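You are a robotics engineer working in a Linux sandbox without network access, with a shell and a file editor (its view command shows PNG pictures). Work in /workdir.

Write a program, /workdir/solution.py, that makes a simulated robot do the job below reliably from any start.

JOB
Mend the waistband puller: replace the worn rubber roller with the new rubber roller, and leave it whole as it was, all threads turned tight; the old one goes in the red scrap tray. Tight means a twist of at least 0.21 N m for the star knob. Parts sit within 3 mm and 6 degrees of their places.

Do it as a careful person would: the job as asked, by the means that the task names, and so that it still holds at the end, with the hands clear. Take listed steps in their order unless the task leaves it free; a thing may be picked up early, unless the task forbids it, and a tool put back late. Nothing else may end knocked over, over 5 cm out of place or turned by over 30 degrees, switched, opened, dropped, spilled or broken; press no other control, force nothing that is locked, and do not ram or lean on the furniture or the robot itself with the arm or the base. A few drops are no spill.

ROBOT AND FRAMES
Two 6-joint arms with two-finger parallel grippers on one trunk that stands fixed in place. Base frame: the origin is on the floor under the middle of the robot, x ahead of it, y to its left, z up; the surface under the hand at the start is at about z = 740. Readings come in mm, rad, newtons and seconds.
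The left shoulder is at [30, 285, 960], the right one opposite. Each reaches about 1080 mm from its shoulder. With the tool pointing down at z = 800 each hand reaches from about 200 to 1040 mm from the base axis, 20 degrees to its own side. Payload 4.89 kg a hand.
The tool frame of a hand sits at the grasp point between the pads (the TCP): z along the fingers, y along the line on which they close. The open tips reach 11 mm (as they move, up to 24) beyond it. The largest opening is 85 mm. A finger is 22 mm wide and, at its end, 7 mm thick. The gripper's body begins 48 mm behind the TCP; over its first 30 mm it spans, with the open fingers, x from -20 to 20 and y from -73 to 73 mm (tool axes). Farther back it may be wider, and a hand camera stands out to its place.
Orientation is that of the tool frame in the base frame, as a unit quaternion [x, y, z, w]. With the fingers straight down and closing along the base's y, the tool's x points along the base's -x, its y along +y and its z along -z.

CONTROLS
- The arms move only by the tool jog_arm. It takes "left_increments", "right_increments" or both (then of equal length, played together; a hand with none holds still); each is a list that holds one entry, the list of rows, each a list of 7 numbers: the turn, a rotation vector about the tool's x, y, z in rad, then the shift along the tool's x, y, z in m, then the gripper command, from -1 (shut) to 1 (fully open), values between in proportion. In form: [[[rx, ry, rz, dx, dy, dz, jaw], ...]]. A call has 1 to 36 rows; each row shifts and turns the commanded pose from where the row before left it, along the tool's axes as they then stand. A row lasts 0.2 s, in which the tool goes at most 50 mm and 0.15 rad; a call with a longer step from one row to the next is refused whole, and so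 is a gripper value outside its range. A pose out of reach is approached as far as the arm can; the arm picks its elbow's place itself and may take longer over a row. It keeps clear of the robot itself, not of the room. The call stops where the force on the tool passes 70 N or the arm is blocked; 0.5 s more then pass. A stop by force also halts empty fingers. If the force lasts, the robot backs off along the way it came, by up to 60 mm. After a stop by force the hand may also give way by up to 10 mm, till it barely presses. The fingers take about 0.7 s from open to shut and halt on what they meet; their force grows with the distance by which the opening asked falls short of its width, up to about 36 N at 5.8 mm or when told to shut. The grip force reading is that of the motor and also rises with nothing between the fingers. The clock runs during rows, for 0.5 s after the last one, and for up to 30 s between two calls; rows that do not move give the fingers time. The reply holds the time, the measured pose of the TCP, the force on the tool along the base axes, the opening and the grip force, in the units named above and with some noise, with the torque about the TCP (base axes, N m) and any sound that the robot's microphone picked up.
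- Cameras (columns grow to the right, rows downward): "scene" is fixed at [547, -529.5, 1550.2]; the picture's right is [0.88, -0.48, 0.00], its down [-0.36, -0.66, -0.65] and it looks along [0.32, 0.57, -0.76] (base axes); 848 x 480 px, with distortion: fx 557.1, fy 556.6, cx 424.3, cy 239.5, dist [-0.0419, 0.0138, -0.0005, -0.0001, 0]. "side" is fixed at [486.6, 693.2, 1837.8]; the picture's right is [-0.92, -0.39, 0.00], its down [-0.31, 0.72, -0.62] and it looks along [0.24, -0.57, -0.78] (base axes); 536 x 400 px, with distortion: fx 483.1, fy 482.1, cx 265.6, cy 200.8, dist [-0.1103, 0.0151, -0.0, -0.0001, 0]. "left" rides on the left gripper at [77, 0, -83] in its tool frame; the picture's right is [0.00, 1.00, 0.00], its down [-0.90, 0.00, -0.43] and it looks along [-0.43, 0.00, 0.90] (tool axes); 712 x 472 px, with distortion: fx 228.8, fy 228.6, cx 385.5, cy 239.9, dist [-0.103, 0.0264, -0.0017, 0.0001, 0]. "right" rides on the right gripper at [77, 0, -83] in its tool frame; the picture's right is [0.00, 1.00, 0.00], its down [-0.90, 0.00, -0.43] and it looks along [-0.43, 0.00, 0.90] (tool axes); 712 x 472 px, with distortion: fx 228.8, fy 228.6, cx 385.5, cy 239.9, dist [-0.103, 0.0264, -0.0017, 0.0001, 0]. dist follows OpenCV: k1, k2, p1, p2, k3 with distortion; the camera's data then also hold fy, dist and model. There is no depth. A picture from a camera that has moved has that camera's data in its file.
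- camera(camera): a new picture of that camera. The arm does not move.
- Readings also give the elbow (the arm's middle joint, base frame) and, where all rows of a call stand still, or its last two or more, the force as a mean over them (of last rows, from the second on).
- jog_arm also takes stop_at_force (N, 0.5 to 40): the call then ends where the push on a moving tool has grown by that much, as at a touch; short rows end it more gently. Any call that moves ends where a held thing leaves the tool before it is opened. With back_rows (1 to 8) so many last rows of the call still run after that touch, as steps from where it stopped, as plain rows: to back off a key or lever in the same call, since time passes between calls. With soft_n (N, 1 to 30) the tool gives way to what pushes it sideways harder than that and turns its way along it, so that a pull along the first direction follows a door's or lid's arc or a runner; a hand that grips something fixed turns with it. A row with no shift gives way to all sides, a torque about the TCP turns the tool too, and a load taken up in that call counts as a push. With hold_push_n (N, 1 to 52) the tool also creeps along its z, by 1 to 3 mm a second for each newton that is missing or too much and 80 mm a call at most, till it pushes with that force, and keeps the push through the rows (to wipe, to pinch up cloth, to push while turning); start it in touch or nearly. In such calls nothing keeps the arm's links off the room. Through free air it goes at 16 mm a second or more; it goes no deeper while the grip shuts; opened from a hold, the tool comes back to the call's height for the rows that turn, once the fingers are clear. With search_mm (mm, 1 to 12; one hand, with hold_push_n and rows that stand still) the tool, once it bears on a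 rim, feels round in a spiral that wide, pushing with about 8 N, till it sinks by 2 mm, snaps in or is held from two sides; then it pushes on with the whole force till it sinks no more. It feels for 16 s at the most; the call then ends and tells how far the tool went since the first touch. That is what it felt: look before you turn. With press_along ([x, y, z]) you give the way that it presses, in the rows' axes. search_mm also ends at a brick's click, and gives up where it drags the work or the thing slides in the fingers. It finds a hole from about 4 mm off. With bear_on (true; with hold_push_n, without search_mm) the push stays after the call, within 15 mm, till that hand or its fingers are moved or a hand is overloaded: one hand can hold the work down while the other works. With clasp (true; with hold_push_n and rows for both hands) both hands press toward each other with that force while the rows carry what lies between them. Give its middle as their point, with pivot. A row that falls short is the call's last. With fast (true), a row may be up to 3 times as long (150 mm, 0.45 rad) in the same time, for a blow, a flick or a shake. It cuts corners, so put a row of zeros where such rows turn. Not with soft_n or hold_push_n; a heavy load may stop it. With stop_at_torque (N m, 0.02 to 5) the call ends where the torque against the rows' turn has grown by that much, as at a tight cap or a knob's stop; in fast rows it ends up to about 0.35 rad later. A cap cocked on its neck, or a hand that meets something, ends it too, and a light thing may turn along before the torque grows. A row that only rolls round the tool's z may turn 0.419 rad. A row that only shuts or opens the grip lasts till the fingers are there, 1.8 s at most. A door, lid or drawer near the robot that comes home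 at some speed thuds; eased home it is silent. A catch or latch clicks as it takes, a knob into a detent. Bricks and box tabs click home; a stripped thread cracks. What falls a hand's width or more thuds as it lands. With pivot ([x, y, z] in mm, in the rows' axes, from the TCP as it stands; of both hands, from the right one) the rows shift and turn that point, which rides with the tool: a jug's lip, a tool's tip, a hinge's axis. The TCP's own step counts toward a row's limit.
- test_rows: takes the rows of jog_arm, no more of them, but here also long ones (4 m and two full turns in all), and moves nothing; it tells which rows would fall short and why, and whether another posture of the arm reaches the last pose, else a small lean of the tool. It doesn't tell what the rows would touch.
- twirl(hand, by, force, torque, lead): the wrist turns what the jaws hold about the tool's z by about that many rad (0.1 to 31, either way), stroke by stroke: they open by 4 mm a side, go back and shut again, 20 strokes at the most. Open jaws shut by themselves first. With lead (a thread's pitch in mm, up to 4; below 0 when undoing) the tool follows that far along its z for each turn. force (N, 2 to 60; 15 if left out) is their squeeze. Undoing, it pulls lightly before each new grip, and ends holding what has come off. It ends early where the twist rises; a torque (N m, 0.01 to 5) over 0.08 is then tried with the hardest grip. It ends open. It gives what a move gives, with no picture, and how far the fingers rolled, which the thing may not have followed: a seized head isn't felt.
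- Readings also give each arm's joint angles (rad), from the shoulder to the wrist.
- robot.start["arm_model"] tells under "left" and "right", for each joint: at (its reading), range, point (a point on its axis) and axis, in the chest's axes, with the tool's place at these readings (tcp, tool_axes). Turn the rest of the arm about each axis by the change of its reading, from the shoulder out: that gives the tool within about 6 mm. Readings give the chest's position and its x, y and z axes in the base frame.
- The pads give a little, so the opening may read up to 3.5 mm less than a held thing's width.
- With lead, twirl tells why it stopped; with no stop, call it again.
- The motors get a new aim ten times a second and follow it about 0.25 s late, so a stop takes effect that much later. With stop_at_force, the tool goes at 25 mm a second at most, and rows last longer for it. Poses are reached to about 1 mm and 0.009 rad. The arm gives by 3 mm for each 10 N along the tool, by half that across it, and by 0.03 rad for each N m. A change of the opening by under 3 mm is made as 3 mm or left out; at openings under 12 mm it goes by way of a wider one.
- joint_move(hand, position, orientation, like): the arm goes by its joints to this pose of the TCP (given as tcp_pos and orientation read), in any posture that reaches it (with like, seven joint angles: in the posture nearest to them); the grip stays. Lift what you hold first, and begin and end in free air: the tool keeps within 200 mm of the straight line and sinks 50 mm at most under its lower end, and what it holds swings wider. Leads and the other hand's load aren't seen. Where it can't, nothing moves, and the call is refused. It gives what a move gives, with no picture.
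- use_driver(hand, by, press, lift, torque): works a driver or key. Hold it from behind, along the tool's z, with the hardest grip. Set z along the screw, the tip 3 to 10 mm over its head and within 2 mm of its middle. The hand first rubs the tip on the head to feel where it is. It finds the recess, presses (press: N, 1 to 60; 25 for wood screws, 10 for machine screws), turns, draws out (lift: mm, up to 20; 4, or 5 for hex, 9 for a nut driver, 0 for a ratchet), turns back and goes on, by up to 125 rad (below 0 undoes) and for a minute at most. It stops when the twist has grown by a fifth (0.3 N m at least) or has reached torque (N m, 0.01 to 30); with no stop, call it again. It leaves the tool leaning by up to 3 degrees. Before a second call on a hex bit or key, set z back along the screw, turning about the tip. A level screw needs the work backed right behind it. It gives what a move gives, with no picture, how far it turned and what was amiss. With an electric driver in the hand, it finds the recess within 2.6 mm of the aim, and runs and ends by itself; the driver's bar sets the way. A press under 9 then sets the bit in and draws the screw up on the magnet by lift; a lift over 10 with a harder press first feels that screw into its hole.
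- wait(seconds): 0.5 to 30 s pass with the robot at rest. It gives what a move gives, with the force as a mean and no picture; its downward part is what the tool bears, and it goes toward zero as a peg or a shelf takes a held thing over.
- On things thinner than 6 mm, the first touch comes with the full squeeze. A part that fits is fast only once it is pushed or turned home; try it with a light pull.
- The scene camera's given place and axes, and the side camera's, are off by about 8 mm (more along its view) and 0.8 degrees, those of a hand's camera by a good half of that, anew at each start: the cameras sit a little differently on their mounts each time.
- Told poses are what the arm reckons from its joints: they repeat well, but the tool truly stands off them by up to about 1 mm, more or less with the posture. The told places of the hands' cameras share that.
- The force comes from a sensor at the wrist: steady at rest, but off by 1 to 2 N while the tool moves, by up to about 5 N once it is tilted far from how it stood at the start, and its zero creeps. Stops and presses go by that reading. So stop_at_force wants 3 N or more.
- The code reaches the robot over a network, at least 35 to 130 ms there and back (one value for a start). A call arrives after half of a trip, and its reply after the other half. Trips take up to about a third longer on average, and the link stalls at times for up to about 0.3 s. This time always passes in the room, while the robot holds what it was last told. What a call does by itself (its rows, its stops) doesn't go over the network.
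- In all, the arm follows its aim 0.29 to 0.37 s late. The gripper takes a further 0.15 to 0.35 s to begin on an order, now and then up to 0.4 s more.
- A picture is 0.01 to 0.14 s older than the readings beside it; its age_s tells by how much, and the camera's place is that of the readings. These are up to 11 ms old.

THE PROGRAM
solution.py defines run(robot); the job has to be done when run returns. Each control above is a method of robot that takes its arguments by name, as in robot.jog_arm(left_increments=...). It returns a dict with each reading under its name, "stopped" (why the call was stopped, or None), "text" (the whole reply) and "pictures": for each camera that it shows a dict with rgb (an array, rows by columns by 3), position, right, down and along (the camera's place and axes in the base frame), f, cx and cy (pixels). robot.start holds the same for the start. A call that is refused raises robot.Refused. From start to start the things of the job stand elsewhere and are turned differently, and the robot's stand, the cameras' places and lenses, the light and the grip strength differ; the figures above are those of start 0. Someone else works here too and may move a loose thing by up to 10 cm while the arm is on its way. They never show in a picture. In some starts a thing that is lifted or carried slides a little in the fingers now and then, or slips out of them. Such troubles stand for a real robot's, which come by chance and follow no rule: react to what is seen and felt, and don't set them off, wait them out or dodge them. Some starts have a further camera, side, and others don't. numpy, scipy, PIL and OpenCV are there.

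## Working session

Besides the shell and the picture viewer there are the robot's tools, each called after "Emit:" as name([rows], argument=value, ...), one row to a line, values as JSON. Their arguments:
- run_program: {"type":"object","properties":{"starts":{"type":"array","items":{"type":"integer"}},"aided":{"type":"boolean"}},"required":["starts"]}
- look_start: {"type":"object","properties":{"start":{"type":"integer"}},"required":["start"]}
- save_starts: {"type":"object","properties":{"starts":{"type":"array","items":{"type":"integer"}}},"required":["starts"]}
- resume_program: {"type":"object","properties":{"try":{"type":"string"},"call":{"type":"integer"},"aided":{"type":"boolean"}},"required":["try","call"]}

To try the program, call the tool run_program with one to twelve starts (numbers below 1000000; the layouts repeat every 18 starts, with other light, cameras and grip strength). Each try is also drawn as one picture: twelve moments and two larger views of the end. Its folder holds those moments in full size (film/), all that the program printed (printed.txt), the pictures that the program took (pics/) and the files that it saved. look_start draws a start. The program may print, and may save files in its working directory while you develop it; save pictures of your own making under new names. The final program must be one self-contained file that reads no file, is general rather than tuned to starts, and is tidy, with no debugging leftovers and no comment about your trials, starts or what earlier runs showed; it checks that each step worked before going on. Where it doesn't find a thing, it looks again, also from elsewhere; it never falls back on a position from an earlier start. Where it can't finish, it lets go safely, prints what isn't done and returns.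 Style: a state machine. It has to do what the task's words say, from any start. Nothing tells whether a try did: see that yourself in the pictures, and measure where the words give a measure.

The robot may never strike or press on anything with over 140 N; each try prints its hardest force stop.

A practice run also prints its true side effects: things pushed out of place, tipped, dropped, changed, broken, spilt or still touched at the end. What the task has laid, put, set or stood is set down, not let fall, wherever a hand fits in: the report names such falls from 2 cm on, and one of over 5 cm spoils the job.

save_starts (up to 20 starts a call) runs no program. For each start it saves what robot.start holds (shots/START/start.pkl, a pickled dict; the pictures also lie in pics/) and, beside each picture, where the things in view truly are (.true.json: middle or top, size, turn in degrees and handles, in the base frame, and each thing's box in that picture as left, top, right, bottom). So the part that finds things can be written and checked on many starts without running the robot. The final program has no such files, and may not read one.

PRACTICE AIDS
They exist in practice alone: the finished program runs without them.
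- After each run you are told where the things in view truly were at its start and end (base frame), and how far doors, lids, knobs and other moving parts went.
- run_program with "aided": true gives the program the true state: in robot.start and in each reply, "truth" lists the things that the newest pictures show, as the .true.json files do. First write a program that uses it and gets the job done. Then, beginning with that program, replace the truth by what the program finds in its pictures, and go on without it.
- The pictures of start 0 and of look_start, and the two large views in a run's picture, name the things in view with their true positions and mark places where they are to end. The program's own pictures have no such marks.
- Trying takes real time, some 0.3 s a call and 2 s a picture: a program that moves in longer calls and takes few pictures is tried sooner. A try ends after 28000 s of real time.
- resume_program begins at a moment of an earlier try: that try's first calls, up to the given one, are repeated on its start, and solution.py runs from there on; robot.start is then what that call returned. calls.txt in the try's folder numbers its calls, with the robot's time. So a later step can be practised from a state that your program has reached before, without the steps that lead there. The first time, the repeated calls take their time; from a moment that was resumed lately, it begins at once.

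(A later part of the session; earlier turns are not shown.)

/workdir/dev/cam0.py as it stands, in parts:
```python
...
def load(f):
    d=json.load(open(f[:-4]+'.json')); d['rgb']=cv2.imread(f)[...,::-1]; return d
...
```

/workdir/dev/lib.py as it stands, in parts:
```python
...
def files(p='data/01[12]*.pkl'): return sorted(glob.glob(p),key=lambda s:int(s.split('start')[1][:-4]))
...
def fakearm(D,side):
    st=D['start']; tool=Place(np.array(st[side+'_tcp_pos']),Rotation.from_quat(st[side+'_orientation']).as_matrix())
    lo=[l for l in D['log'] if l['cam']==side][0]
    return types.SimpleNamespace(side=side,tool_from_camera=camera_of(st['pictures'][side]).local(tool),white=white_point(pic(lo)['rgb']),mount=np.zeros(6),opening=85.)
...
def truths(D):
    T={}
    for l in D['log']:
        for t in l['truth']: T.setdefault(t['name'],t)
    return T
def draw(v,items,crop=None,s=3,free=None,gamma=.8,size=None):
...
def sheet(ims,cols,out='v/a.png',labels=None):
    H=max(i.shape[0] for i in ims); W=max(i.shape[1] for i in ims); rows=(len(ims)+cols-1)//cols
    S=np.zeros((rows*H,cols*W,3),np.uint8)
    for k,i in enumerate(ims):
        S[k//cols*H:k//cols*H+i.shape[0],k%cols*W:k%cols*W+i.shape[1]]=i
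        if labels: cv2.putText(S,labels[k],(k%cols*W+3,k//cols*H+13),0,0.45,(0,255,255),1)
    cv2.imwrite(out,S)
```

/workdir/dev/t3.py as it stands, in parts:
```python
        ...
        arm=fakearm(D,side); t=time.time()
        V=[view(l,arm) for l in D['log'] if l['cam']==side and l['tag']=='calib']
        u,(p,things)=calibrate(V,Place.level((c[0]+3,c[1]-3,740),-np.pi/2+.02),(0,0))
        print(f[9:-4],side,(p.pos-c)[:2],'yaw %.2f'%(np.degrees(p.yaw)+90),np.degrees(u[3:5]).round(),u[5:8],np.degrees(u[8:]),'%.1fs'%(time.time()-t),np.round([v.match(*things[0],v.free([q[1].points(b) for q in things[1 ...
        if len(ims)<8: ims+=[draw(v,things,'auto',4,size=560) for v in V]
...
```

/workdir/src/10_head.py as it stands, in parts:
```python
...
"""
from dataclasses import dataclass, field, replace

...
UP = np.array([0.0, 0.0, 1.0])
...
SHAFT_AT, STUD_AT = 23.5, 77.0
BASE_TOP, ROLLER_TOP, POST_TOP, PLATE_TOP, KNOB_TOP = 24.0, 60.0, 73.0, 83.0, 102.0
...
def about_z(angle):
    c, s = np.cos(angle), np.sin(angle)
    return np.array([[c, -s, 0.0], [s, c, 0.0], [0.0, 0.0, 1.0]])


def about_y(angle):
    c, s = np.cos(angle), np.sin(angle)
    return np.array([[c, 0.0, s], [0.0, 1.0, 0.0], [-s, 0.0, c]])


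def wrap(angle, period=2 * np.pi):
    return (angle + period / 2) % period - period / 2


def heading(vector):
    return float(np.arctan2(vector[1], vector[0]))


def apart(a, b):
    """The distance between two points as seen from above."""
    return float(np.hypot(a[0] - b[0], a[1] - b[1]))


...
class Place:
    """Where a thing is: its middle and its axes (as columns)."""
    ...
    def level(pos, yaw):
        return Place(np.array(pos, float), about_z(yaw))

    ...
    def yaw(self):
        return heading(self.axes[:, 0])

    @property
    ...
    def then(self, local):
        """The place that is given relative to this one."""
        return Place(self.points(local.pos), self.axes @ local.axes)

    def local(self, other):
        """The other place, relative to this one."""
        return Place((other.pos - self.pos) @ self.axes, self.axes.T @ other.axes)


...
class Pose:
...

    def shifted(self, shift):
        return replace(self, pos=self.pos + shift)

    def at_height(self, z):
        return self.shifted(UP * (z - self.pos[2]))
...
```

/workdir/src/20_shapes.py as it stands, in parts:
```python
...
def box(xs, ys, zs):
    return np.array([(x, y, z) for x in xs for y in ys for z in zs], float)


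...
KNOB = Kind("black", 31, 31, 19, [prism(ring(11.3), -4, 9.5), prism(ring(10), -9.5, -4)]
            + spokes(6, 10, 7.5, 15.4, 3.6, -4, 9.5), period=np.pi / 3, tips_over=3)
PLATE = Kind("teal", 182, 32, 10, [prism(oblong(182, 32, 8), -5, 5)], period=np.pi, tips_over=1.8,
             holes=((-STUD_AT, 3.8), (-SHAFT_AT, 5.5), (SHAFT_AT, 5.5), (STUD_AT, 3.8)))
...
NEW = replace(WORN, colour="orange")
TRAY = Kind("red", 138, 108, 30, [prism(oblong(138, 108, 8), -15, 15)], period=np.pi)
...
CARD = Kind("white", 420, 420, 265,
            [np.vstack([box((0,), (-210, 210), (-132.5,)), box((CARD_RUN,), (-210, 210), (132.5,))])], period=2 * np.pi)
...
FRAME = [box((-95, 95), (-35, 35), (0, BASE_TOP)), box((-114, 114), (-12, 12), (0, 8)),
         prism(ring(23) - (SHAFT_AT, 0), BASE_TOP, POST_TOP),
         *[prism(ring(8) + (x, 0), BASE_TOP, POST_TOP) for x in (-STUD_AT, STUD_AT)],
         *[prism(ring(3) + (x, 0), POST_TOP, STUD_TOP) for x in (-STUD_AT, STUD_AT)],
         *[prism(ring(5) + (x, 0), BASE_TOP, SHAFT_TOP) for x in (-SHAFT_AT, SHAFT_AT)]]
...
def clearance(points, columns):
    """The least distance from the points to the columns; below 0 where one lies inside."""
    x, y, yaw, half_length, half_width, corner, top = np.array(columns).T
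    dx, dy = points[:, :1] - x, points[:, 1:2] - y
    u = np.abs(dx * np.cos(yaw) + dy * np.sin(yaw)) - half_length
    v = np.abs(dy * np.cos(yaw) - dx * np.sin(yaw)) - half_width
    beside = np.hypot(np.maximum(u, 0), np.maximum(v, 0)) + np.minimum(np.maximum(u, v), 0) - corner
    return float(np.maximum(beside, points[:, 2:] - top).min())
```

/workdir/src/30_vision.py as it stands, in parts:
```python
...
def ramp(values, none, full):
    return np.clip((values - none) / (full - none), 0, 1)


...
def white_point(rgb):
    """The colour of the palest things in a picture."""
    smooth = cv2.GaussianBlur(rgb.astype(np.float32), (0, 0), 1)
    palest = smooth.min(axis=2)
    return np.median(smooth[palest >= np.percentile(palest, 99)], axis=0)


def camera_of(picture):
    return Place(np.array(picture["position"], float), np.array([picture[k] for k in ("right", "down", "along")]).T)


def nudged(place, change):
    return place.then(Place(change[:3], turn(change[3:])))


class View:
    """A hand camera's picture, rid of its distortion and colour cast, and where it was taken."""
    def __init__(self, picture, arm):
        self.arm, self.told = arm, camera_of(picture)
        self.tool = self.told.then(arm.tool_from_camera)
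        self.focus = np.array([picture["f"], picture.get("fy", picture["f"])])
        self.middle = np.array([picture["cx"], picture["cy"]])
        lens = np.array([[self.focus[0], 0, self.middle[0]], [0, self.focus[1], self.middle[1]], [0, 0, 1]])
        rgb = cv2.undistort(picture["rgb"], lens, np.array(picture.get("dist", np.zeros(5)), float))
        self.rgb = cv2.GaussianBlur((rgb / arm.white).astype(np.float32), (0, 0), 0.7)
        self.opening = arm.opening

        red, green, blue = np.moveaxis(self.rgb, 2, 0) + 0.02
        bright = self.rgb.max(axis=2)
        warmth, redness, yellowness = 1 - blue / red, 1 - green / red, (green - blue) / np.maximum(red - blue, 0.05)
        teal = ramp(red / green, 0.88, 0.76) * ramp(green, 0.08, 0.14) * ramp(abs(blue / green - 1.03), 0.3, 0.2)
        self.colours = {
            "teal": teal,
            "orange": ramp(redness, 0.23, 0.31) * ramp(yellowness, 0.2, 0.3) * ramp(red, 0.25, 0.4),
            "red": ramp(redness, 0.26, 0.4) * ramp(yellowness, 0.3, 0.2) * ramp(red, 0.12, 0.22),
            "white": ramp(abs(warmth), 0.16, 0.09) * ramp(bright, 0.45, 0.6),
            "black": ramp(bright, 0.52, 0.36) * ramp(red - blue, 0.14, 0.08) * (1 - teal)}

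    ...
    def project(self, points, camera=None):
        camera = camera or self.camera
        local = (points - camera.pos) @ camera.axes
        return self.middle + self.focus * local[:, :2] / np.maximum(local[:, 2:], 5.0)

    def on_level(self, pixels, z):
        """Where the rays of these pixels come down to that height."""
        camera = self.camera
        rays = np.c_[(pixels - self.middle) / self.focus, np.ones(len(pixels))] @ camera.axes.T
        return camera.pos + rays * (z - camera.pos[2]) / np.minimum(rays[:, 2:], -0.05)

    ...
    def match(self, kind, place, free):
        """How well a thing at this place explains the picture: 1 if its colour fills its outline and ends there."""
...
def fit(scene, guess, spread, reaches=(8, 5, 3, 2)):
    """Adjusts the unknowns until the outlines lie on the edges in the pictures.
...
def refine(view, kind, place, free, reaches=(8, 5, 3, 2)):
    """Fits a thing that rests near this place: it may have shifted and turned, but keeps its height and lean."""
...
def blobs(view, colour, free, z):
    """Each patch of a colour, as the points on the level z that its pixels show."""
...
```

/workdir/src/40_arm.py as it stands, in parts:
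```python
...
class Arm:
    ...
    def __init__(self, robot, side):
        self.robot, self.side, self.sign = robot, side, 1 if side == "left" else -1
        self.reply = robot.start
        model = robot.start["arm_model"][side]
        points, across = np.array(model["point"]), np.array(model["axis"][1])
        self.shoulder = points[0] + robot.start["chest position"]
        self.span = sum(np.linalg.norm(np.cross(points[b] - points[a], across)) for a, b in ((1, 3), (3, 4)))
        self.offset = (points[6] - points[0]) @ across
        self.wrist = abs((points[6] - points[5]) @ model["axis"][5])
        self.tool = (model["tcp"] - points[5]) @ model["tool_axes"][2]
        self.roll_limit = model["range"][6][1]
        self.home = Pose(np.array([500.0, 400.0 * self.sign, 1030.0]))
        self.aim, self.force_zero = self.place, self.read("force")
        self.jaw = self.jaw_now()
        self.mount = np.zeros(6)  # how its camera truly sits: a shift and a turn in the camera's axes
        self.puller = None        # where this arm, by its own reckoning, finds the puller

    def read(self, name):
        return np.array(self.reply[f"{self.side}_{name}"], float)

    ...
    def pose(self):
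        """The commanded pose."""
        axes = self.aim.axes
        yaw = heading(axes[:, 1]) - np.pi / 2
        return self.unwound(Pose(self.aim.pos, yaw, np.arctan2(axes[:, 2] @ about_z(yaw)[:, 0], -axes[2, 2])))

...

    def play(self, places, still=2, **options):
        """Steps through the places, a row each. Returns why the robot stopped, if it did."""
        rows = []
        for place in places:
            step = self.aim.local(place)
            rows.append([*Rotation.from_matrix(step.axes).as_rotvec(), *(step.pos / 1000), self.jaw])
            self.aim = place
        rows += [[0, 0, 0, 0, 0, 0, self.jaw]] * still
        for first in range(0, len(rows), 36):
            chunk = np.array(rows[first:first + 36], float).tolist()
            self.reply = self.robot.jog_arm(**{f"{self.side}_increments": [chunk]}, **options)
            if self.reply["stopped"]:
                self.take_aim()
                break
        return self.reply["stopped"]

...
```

View /workdir/v/a.png

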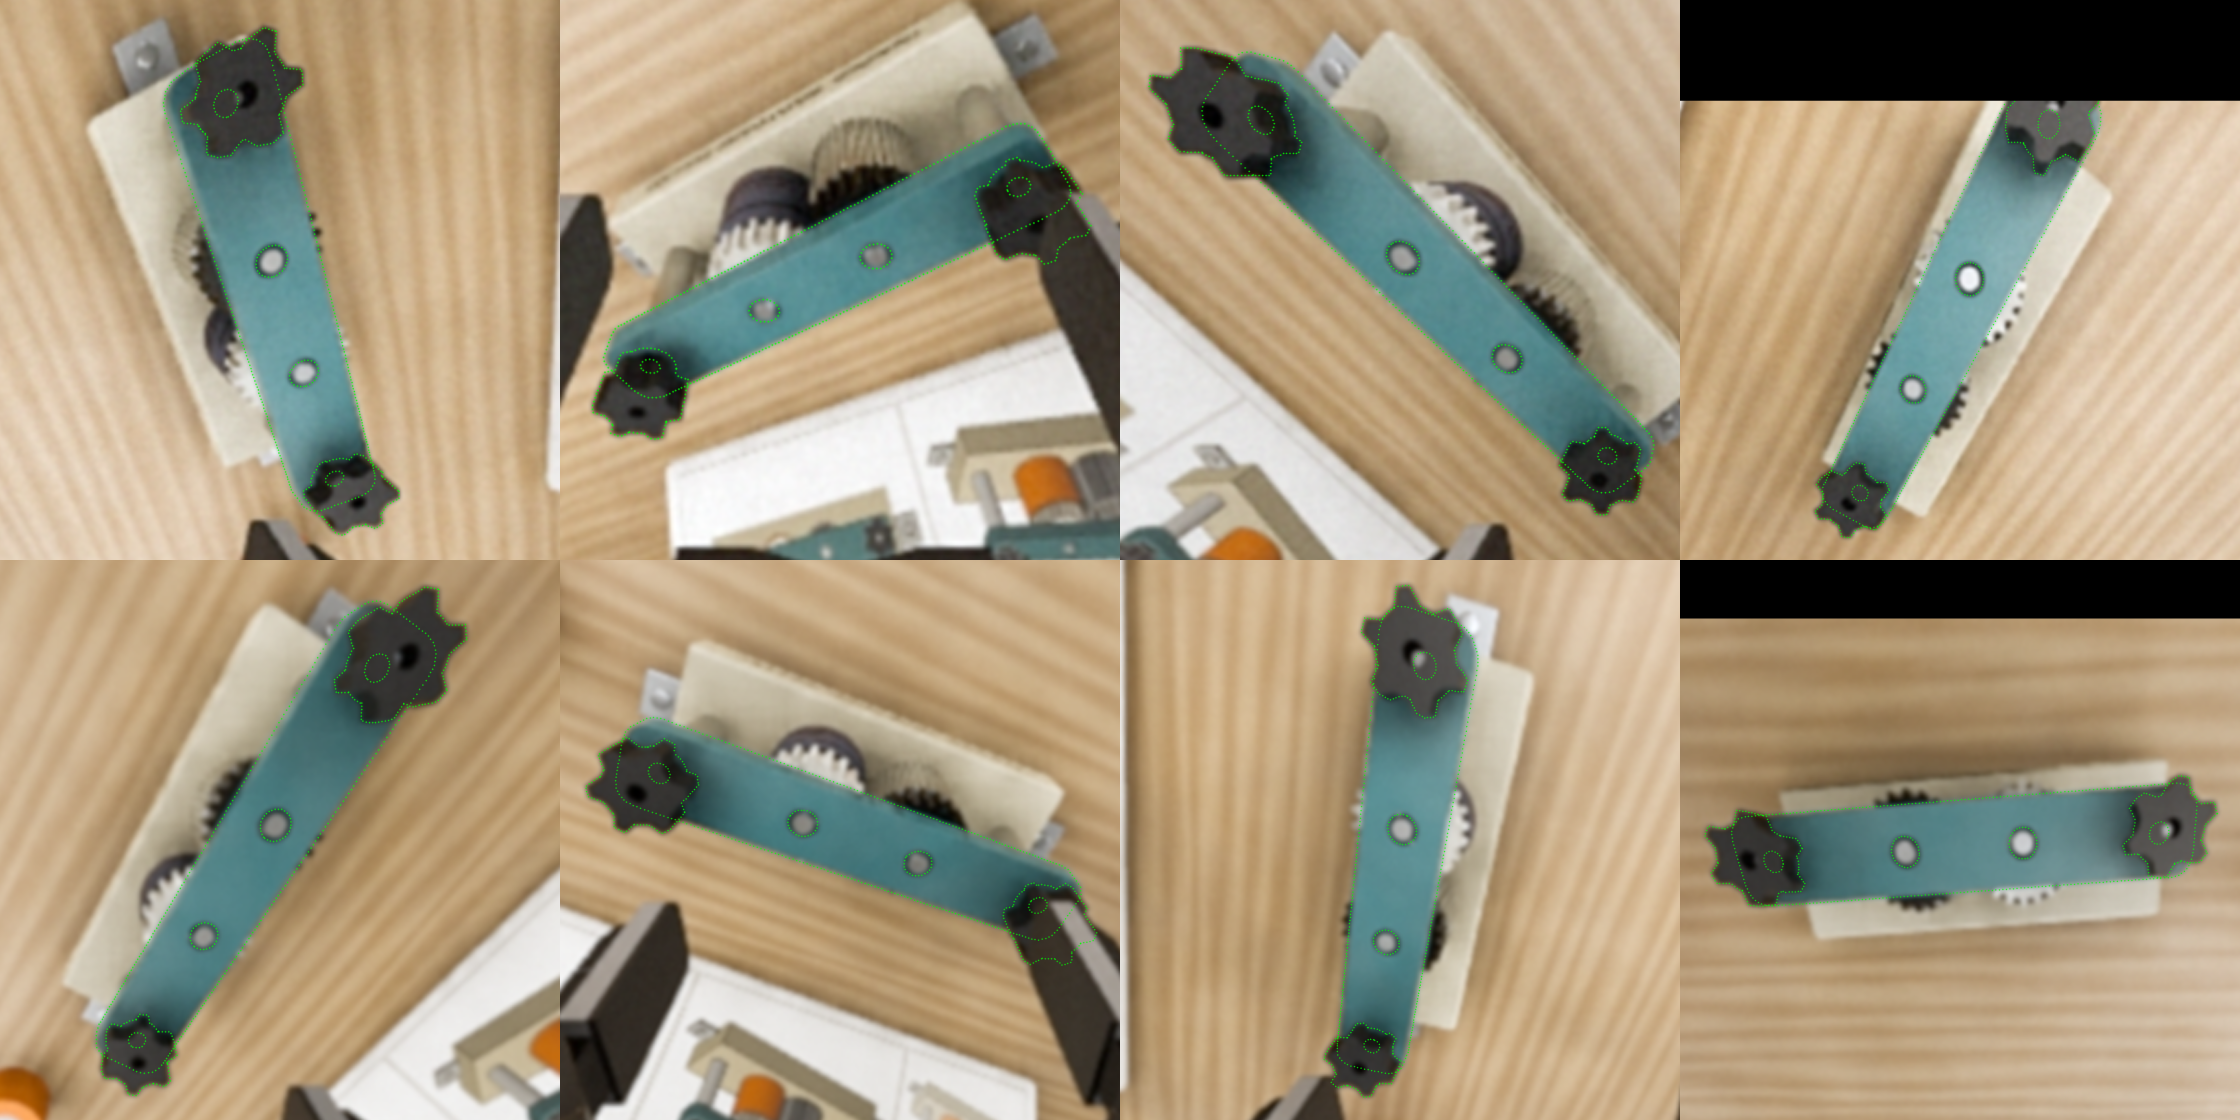

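```bash
cd /workdir; sed -i "s/l\['tag'\]=='calib'\]/l['tag'] in sys.argv[1:]]/; s/^        print(f\[9/        R.append([*(p.pos-c)[:2],np.degrees(p.yaw)+90]); 0 and print(f[9/; s/^ims=\[\]/ims=[];R=[]/" dev/t3.py; echo 'print(np.array(R).T, np.std(R,0), np.mean(R,0))' >> dev/t3.py; python3 dev/t3.py calib lookout; python3 dev/t3.py calib lookout shut "red scrap tray"
```

```text
[[-1.08 -0.41  0.13  0.33 -0.    0.26  0.48 -0.48 -0.18  0.45  0.12  0.2   0.19 -0.25 -0.09  0.38  0.49 -0.18 -0.1  -0.45  0.21 -0.28 -0.1  -0.4   0.25  0.35 -0.5  -0.31]
 [-0.06  0.34 -0.42 -0.05 -0.31 -0.06  0.56 -0.49 -0.29  0.15  0.38  0.13  0.31  0.67  0.65  0.14  0.27 -0.12  0.47  0.83  0.51  0.22  0.55  0.02  0.01 -1.33  0.02 -0.22]
 [ 0.27  0.11 -0.03  0.05 -0.14  0.02 -0.23  0.16  0.13 -0.19  0.18  0.04  0.04  0.41  0.2   0.02  0.08  0.01  0.43  0.21  0.08 -0.07  0.28 -0.02 -0.   -0.31  0.35 -0.  ]] [0.37 0.44 0.18] [-0.03  0.1   0.07]
[[-1.35 -0.38  0.23  0.47  0.08  0.26  0.6  -0.42 -0.15  0.3   0.03  0.2   0.19 -0.15 -0.09  0.37  0.47 -0.16 -0.05 -0.34  0.14 -0.31 -0.14 -0.4   0.26  0.42 -0.66 -0.27]
 [-0.49  0.27 -0.26 -0.41 -0.2  -0.06  0.79 -0.52 -0.21  0.37  0.14  0.13  0.31  0.31  0.65  0.12  0.27 -0.09  0.59  0.59  0.43  0.25  0.49  0.02 -0.04 -1.4  -0.22 -0.24]
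 [-0.1   0.    0.11 -0.41 -0.    0.02  0.08  0.01  0.21  0.08 -0.09  0.04  0.04 -0.04  0.2   0.03  0.08  0.03  0.49 -0.06  0.01 -0.05  0.16 -0.02 -0.04 -0.42 -0.   -0.12]] [0.41 0.45 0.17] [-0.03  0.06  0.01]
```

```bash
cd /workdir; python3 - <<'E'
p='src/10_head.py'; s=open(p).read()
s=s.replace("        return heading(self.axes[:, 0])\n","        return wrap(heading(self.axes[:, 1]) - np.pi / 2)\n")
s=s.replace("from dataclasses import dataclass, field, replace","from dataclasses import dataclass, replace")
s=s.replace('''    def local(self, other):''','''    def shifted(self, shift):
        return Place(self.pos + shift, self.axes)

    def local(self, other):''')
open(p,'w').write(s)

p='src/20_shapes.py'; s=open(p).read()
s=s.replace('''    """The least distance from the points to the columns; below 0 where one lies inside."""''','''    """The least room between the points and the columns; a millimetre above one counts as six beside it."""''')
s=s.replace("np.maximum(beside, points[:, 2:] - top)","np.maximum(beside, 6 * (points[:, 2:] - top))")
open(p,'w').write(s)

p='src/30_vision.py'; s=open(p).read()
s=s.replace('''            "teal": teal,
''','''            "teal": teal,
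            "wood": ramp(warmth, 0.06, 0.12) * ramp(redness, 0.31, 0.25) * ramp(bright, 0.25, 0.4),
''')
s=s.rstrip('\n')+'''


def ways_to_rest(kind, yaw):
    """The height of a thing's middle over its support, and its axes, in the ways that it may lie."""
    if kind.length > kind.width:
        return [(kind.height / 2, about_z(yaw + change)) for change in (0, np.pi / 2, np.pi / 4, -np.pi / 4)]
    upright = [(kind.height / 2, about_z(kind.period * k / 3)) for k in range(3 if kind.period else 1)]
    lying = [(kind.width / 2, about_z(k * np.pi / 6) @ about_y(np.pi / 2)) for k in range(6)]
    return upright + (lying if kind.height > kind.width / 2 else [])


def find(view, kind, support, free):
    """Looks for a thing that rests on the level support. Returns how well it matches, and its place."""
    guesses = []
    for points in blobs(view, kind.colour, free, support + kind.height / 2):
        middle, (across, along), angle = cv2.minAreaRect(points[:, :2].astype(np.float32))
        if not 0.5 * kind.length < max(across, along) < 2 * kind.length + 3 * kind.height or not in_range(middle):
            continue
        pixel = view.project(points).mean(axis=0, keepdims=True)
        for height, axes in ways_to_rest(kind, np.radians(angle) + (across < along) * np.pi / 2):
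            place = Place(view.on_level(pixel, support + height)[0], axes)
            guesses.append((view.match(kind, place, free) - 0.1 * (place.lean > 1), place))
    guesses.sort(key=lambda guess: -guess[0])
    return max([refine(view, kind, place, free) for _, place in guesses[:4]] or [(0.0, None)],
               key=lambda found: found[0] - 0.03 * (found[1] is not None and found[1].lean > 1))


def find_card(view, table, free):
    """Looks for the card from the front: its foot is the near edge of a large white patch."""
    guesses = []
    for points in blobs(view, "white", free, table)[:3]:
        for yaw in np.linspace(-0.7, 0.7, 15):
            depth, side, _ = (points @ about_z(yaw)).T
            foot = np.percentile(depth, 1)
            left, right = np.percentile(side[depth < foot + 60], (98, 2))
            for middle in (left - CARD.width / 2, (left + right) / 2, right + CARD.width / 2):
                place = Place.level(about_z(yaw) @ (foot, middle, table + CARD.height / 2), yaw)
                guesses.append((view.match(CARD, place, free) if in_range(place.pos) else 0.0, place))
    guesses.sort(key=lambda guess: -guess[0])
    return max([refine(view, CARD, place, free) for _, place in guesses[:3]] or [(0.0, None)], key=lambda f: f[0])


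def in_range(point):
    return 300 < point[0] < 1300 and abs(point[1]) < 900


def calibrate(views, puller):
    """Works out how a hand's camera sits, and the puller's place, from views of it from several sides."""
    def layout(unknowns):
        frame = Place.level(puller.pos + (*unknowns[:2], 0), puller.yaw + unknowns[2])
        knobs = [(KNOB, frame.then(Place.level((x, 0, KNOB_TOP - KNOB.height / 2), yaw)))
                 for x, yaw in zip((-STUD_AT, STUD_AT), unknowns[3:5])]
        return frame, [(PLATE, frame.then(Place.level((0, 0, PLATE_TOP - PLATE.height / 2), 0))), *knobs]

    def scene(unknowns):
        return [(view, nudged(view.told, unknowns[5:]), kind, place, free[kind])
                for view, free in zip(views, frees) for kind, place in layout(unknowns)[1]]

    arm = views[0].arm
    found = np.r_[np.zeros(5), arm.mount]
    for reaches in ((18, 12, 8), (8, 5), (3, 2)):
        knobs = [place.points(piece) for _, place in layout(found)[1][1:] for piece in KNOB.pieces]
        frees = [{PLATE: view.free(knobs), KNOB: view.free()} for view in views]
        found = fit(scene, found, (15, 15, 0.1, 0.5, 0.5, 5, 5, 5, 0.01, 0.01, 0.01), reaches)
        arm.mount = found[5:]
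    matches = [view.match(kind, place, free) for view, _, kind, place, free in scene(found) if kind is PLATE]
    return float(np.median(matches)), *layout(found)


def measure_hold(view, kind, hold, spread):
    """Fits a held part, given and returned in the tool frame. The pads leave it free to shift and swing between them."""
    def slid(unknowns):
        return Place(hold.pos + unknowns[:3], about_y(unknowns[3]) @ hold.axes @ about_z(unknowns[4]))

    camera, free = view.camera, view.free(margin=3)
    hold = slid(fit(lambda u: [(view, camera, kind, view.tool.then(slid(u)), free)], np.zeros(5), spread, (12, 8, 5, 3, 2)))
    return view.match(kind, view.tool.then(hold), free), hold


'''
open(p,'w').write(s)

p='src/40_arm.py'; s=open(p).read()
s=s.replace('''        self.mount = np.zeros(6)  # how its camera truly sits: a shift and a turn in the camera's axes
        self.puller = None        # where this arm, by its own reckoning, finds the puller
''','''        self.tool_from_camera = camera_of(robot.start["pictures"][side]).local(self.place)
        self.mount = np.zeros(6)  # how its camera truly sits: a shift and a turn in the camera's axes
        self.white = None         # what white looks like to its camera
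''')
s=s.replace('''        axes = self.aim.axes
        yaw = heading(axes[:, 1]) - np.pi / 2
''','''        axes, yaw = self.aim.axes, self.aim.yaw
''')
s=s.replace('''    def play(self''','''    def look(self):
        picture = self.robot.camera(camera=self.side)["pictures"][self.side]
        if self.white is None:
            self.white = white_point(picture["rgb"])
        return View(picture, self)

    def play(self''')
open(p,'w').write(s)
E
cat > dev/t4.py <<'E'
from lib import *
ims=[];lab=[]
for f in files():
    D=pickle.load(open(f,'rb')); T=truths(D); c=np.array(T['bearing plate']['centre'],float)
    for side in ('left','right'):
        arm=fakearm(D,side); t=time.time()
        V=[view(l,arm) for l in D['log'] if l['cam']==side and l['tag'] in('lookout','calib')]
        v=V[0]; s,p=find(v,PLATE,813,v.free()); out='%s %s plate %.2f %s %.1f'%(f[9:-4],side[0],s,(p.pos-c)[:2].round(),np.degrees(wrap(p.yaw+np.pi/2,np.pi)))
        pl=Place.level(p.pos-UP*78,p.yaw)
        bodies=lambda pl:[pl.points(b) for b in FRAME+[box((-93,93),(-23,23),(24,102))]]
        s,card=find_card(v,740,v.free(bodies(pl))); out+=' card %.2f %s %.0f'%(s,card.pos[:2].round(),np.degrees(card.yaw))
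        m,pl,th=calibrate(V,pl); out+=' cal %.2f %s %.2f'%(m,(pl.pos-c)[:2].round(1),np.degrees(wrap(pl.yaw+np.pi/2,np.pi)))
        fr=[w.free(bodies(pl)) for w in V]
        mv=lambda u: Place.level(card.pos+(*u[:2],0),card.yaw+u[2])
        card=mv(fit(lambda u:[(w,w.camera,CARD,mv(u),q) for w,q in zip(V,fr)],np.zeros(3),(20,20,.1),(12,8,5,3)))
        out+=' card %s %.0f'%(card.pos[:2].round(),np.degrees(card.yaw))
        for name,kind in (('new rubber roller',NEW),('red scrap tray',TRAY)):
            q=np.array(T[name].get('centre',T[name].get('top'))); out+=' '+name[:3]
            for w in V:
                s,p=find(w,kind,740,w.free(bodies(pl)+[card.points(CARD.pieces[0])]))
                out+=' -' if s==0 else ' %d/%.0f%s'%(s*100,apart(p.pos,q),'L'*(p.lean>1))
        print(out,'%.0fs'%(time.time()-t))
        if side=='left' and len(ims)<6: ims+=[draw(w,[(CARD,card)],None,1,free=q) for w,q in ((V[0],fr[0]),(V[3],fr[3]))]
sheet(ims,3)
E
python3 dev/t4.py
```

```text
start0 l plate 0.89 [-3.  2.] -0.0 card 0.83 [1034.  -99.] -5 cal 0.98 [-1.1 -0.1] 0.27 card [1034.  -99.] -5 new 99/2 - 54/9L 41/22L - red 90/5 - 76/35 98/2 48/29 3s
start0 r plate 0.85 [-9. -4.] -0.2 card 0.81 [1023. -100.] -5 cal 0.96 [-0.4  0.3] 0.09 card [1037.  -97.] -5 new 99/0 99/1 96/1 13/403 99/1 red 94/2 - 76/4 96/2 49/3 3s
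start1 l plate 0.81 [ 7. -1.] 1.6 card 0.81 [1063.  -95.] -16 cal 0.93 [ 0.2 -0.4] -0.01 card [1050.  -94.] -16 new 11/301L 17/19L 12/335 80/3 9/328 red 91/1 21/70 47/10 85/3 94/2 3s
start1 r plate 0.82 [ 9. -5.] 0.3 card 0.82 [1068.  -99.] -17 cal 0.95 [ 0.3 -0.1] 0.01 card [1052.  -93.] -16 new 99/2 60/3L 99/0 80/17L 94/1 red 96/0 - 72/2 96/1 65/15 3s
start3 l plate 0.88 [  1. -14.] 1.1 card 0.80 [1034.  108.] -9 cal 0.96 [ 0.  -0.3] -0.07 card [1031.  123.] -9 new - 97/1 60/34 55/4L 8/304 red 88/2 - 80/5 74/21 69/22 3s
start3 r plate 0.86 [1. 3.] 0.0 card 0.70 [1038.  131.] -9 cal 0.97 [ 0.2 -0. ] 0.04 card [1030.  124.] -9 new 99/2 68/11 97/0 96/0 97/0 red 84/1 25/74 42/38 41/63 62/18 3s
start4 l plate 0.88 [-2.  3.] -0.4 card 0.75 [1005.   31.] -3 cal 0.97 [0.5 0.6] -0.21 card [1012.   28.] -3 new 99/1 99/1 99/2 - 99/1 red 84/5 16/73 89/22 85/3 74/22 3s
start4 r plate 0.89 [ 0. -6.] -0.1 card 0.84 [1016.   24.] -3 cal 0.99 [-0.5 -0.5] 0.15 card [1012.   30.] -2 new 99/1 99/1 97/0 99/0 99/1 red 88/5 12/79 68/8 91/1 63/10 4s
start5 l plate 0.83 [-5.  3.] 0.3 card 0.83 [1048.  -57.] 1 cal 0.95 [-0.2 -0.3] 0.13 card [1047.  -55.] 2 new - 84/1 94/1 93/1 90/1 red 90/1 - 55/17 90/1 65/4 3s
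start5 r plate 0.80 [-2. -7.] 0.2 card 0.81 [1041.  -63.] 2 cal 0.96 [0.4 0.2] -0.17 card [1049.  -56.] 1 new - 90/1 40/24L 85/1 84/1 red 93/1 91/20 74/36 96/5 97/4 3s
start6 l plate 0.88 [-12.  -4.] -0.1 card 0.82 [989. 116.] -4 cal 0.97 [0.1 0.4] 0.16 card [1010.  121.] -4 new 99/1 97/1 98/1 13/397L 18/372L red 92/2 - 79/22 82/2 66/6 3s
start6 r plate 0.82 [ -4. -10.] 0.0 card 0.80 [995. 110.] -5 cal 0.97 [0.2 0.1] 0.03 card [1005.  120.] -4 new 100/1 96/0 93/0 - 98/1 red 94/1 47/62 - 51/43 74/31 3s
start8 l plate 0.84 [ 2. -8.] 0.6 card 0.78 [1021. -215.] -16 cal 0.96 [0.2 0.3] 0.06 card [1009. -201.] -16 new - 97/0 31/33 38/23L 99/0 red 92/2 - 79/22 78/3 73/2 3s
start8 r plate 0.91 [-9. -5.] -0.2 card 0.86 [1005. -211.] -17 cal 0.97 [-0.3  0.7] 0.38 card [1013. -202.] -16 new - 99/1 34/28L 96/1 62/13 red 99/3 - 36/60 18/73 73/33 3s
start10 l plate 0.89 [-2.  3.] 1.1 card 0.77 [1076.  -38.] -5 cal 0.98 [-0.1  0.6] 0.18 card [1073.  -38.] -4 new 99/0 98/1 98/1 99/1 98/1 red 90/4 - 80/3 90/1 67/6 3s
start10 r plate 0.86 [ 8. -3.] 0.7 card 0.77 [1094.  -38.] -5 cal 0.97 [0.4 0.2] 0.07 card [1077.  -37.] -5 new 99/1 99/0 98/1 93/1 96/1 red 94/1 46/57 46/37 49/41 55/4 3s
start11 l plate 0.87 [ 5. -5.] 0.1 card 0.83 [1040. -220.] -13 cal 0.98 [0.5 0.3] 0.08 card [1026. -209.] -12 new 99/1 95/0 97/0 98/1 94/1 red 96/1 74/9 39/10 67/21 68/5 4s
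start11 r plate 0.91 [-4. -4.] 0.7 card 0.89 [1031. -217.] -13 cal 0.98 [-0.2 -0.1] 0.03 card [1030. -211.] -13 new 99/1 99/1 99/0 99/0 98/0 red 90/3 - 59/8 81/1 67/6 3s
start12 l plate 0.80 [-0.  8.] 0.2 card 0.65 [ 925. -270.] -3 cal 0.98 [-0.1  0.5] 0.42 card [ 924. -265.] -3 new 99/0 99/1 99/1 100/1 99/0 red 91/5 - 73/9 90/3 69/6 3s
start12 r plate 0.86 [ 8. -6.] 0.1 card 0.82 [ 943. -242.] -3 cal 0.97 [-0.4  0.8] 0.23 card [ 931. -234.] -2 new 100/1 99/1 99/1 100/1 99/1 red 97/5 55/7 79/25 79/3 27/69 3s
start13 l plate 0.85 [-4. -2.] 1.1 card 0.84 [ 943. -144.] -2 cal 0.96 [0.2 0.5] 0.08 card [ 946. -139.] -3 new 99/2 92/0 97/1 12/422L 97/1 red 88/3 - 85/21 93/5 66/26 3s
start13 r plate 0.87 [-15.  -8.] 1.8 card 0.86 [ 924. -151.] 0 cal 0.94 [-3.3 -2.7] -0.07 card [ 943. -149.] 0 new 99/8 99/10 - 92/6L 98/3 red 87/6 - 60/8 87/1 43/19 3s
start14 l plate 0.72 [-13.  -9.] -0.6 card 0.79 [1066.   -1.] -3 cal 0.97 [-0.1  0.6] 0.29 card [1089.    5.] -1 new 11/304 97/2 98/2 99/2 98/2 red 98/3 76/35 43/12 72/3 71/3 3s
start14 r plate 0.95 [13.  4.] 0.9 card 0.20 [1143.    6.] 0 cal 0.99 [-0.4  0. ] 0.00 card [1102.   10.] -3 new - 99/1 52/8L 99/2 89/9L red 95/4 79/32 69/22 77/31 63/21 3s
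start15 l plate 0.82 [-2.  2.] 0.1 card 0.82 [1034.   42.] -4 cal 0.97 [0.3 0. ] -0.01 card [1039.   37.] -4 new 99/2 98/1 98/1 14/460L 13/483L red 95/1 - 58/5 77/2 81/3 3s
start15 r plate 0.87 [-4. -0.] -0.0 card 0.80 [1038.   37.] -5 cal 0.97 [ 0.3 -1.3] -0.27 card [1040.   35.] -4 new 99/2 70/7L - 10/509 98/2 red 98/2 61/47 46/40 55/41 75/5 3s
start17 l plate 0.83 [-7. -7.] 0.4 card 0.75 [945. -99.] 2 cal 0.97 [-0.5  0. ] 0.34 card [950. -90.] 2 new 98/3 - 99/1 97/11L - red 89/6 - 75/40 95/3 71/25 3s
start17 r plate 0.86 [-3. -9.] 0.2 card 0.82 [ 948. -101.] 2 cal 0.98 [-0.3 -0.2] -0.01 card [955. -92.] 2 new 98/2 99/1 99/0 27/26L 98/0 red 89/3 - 60/31 52/37 61/22 3s
```

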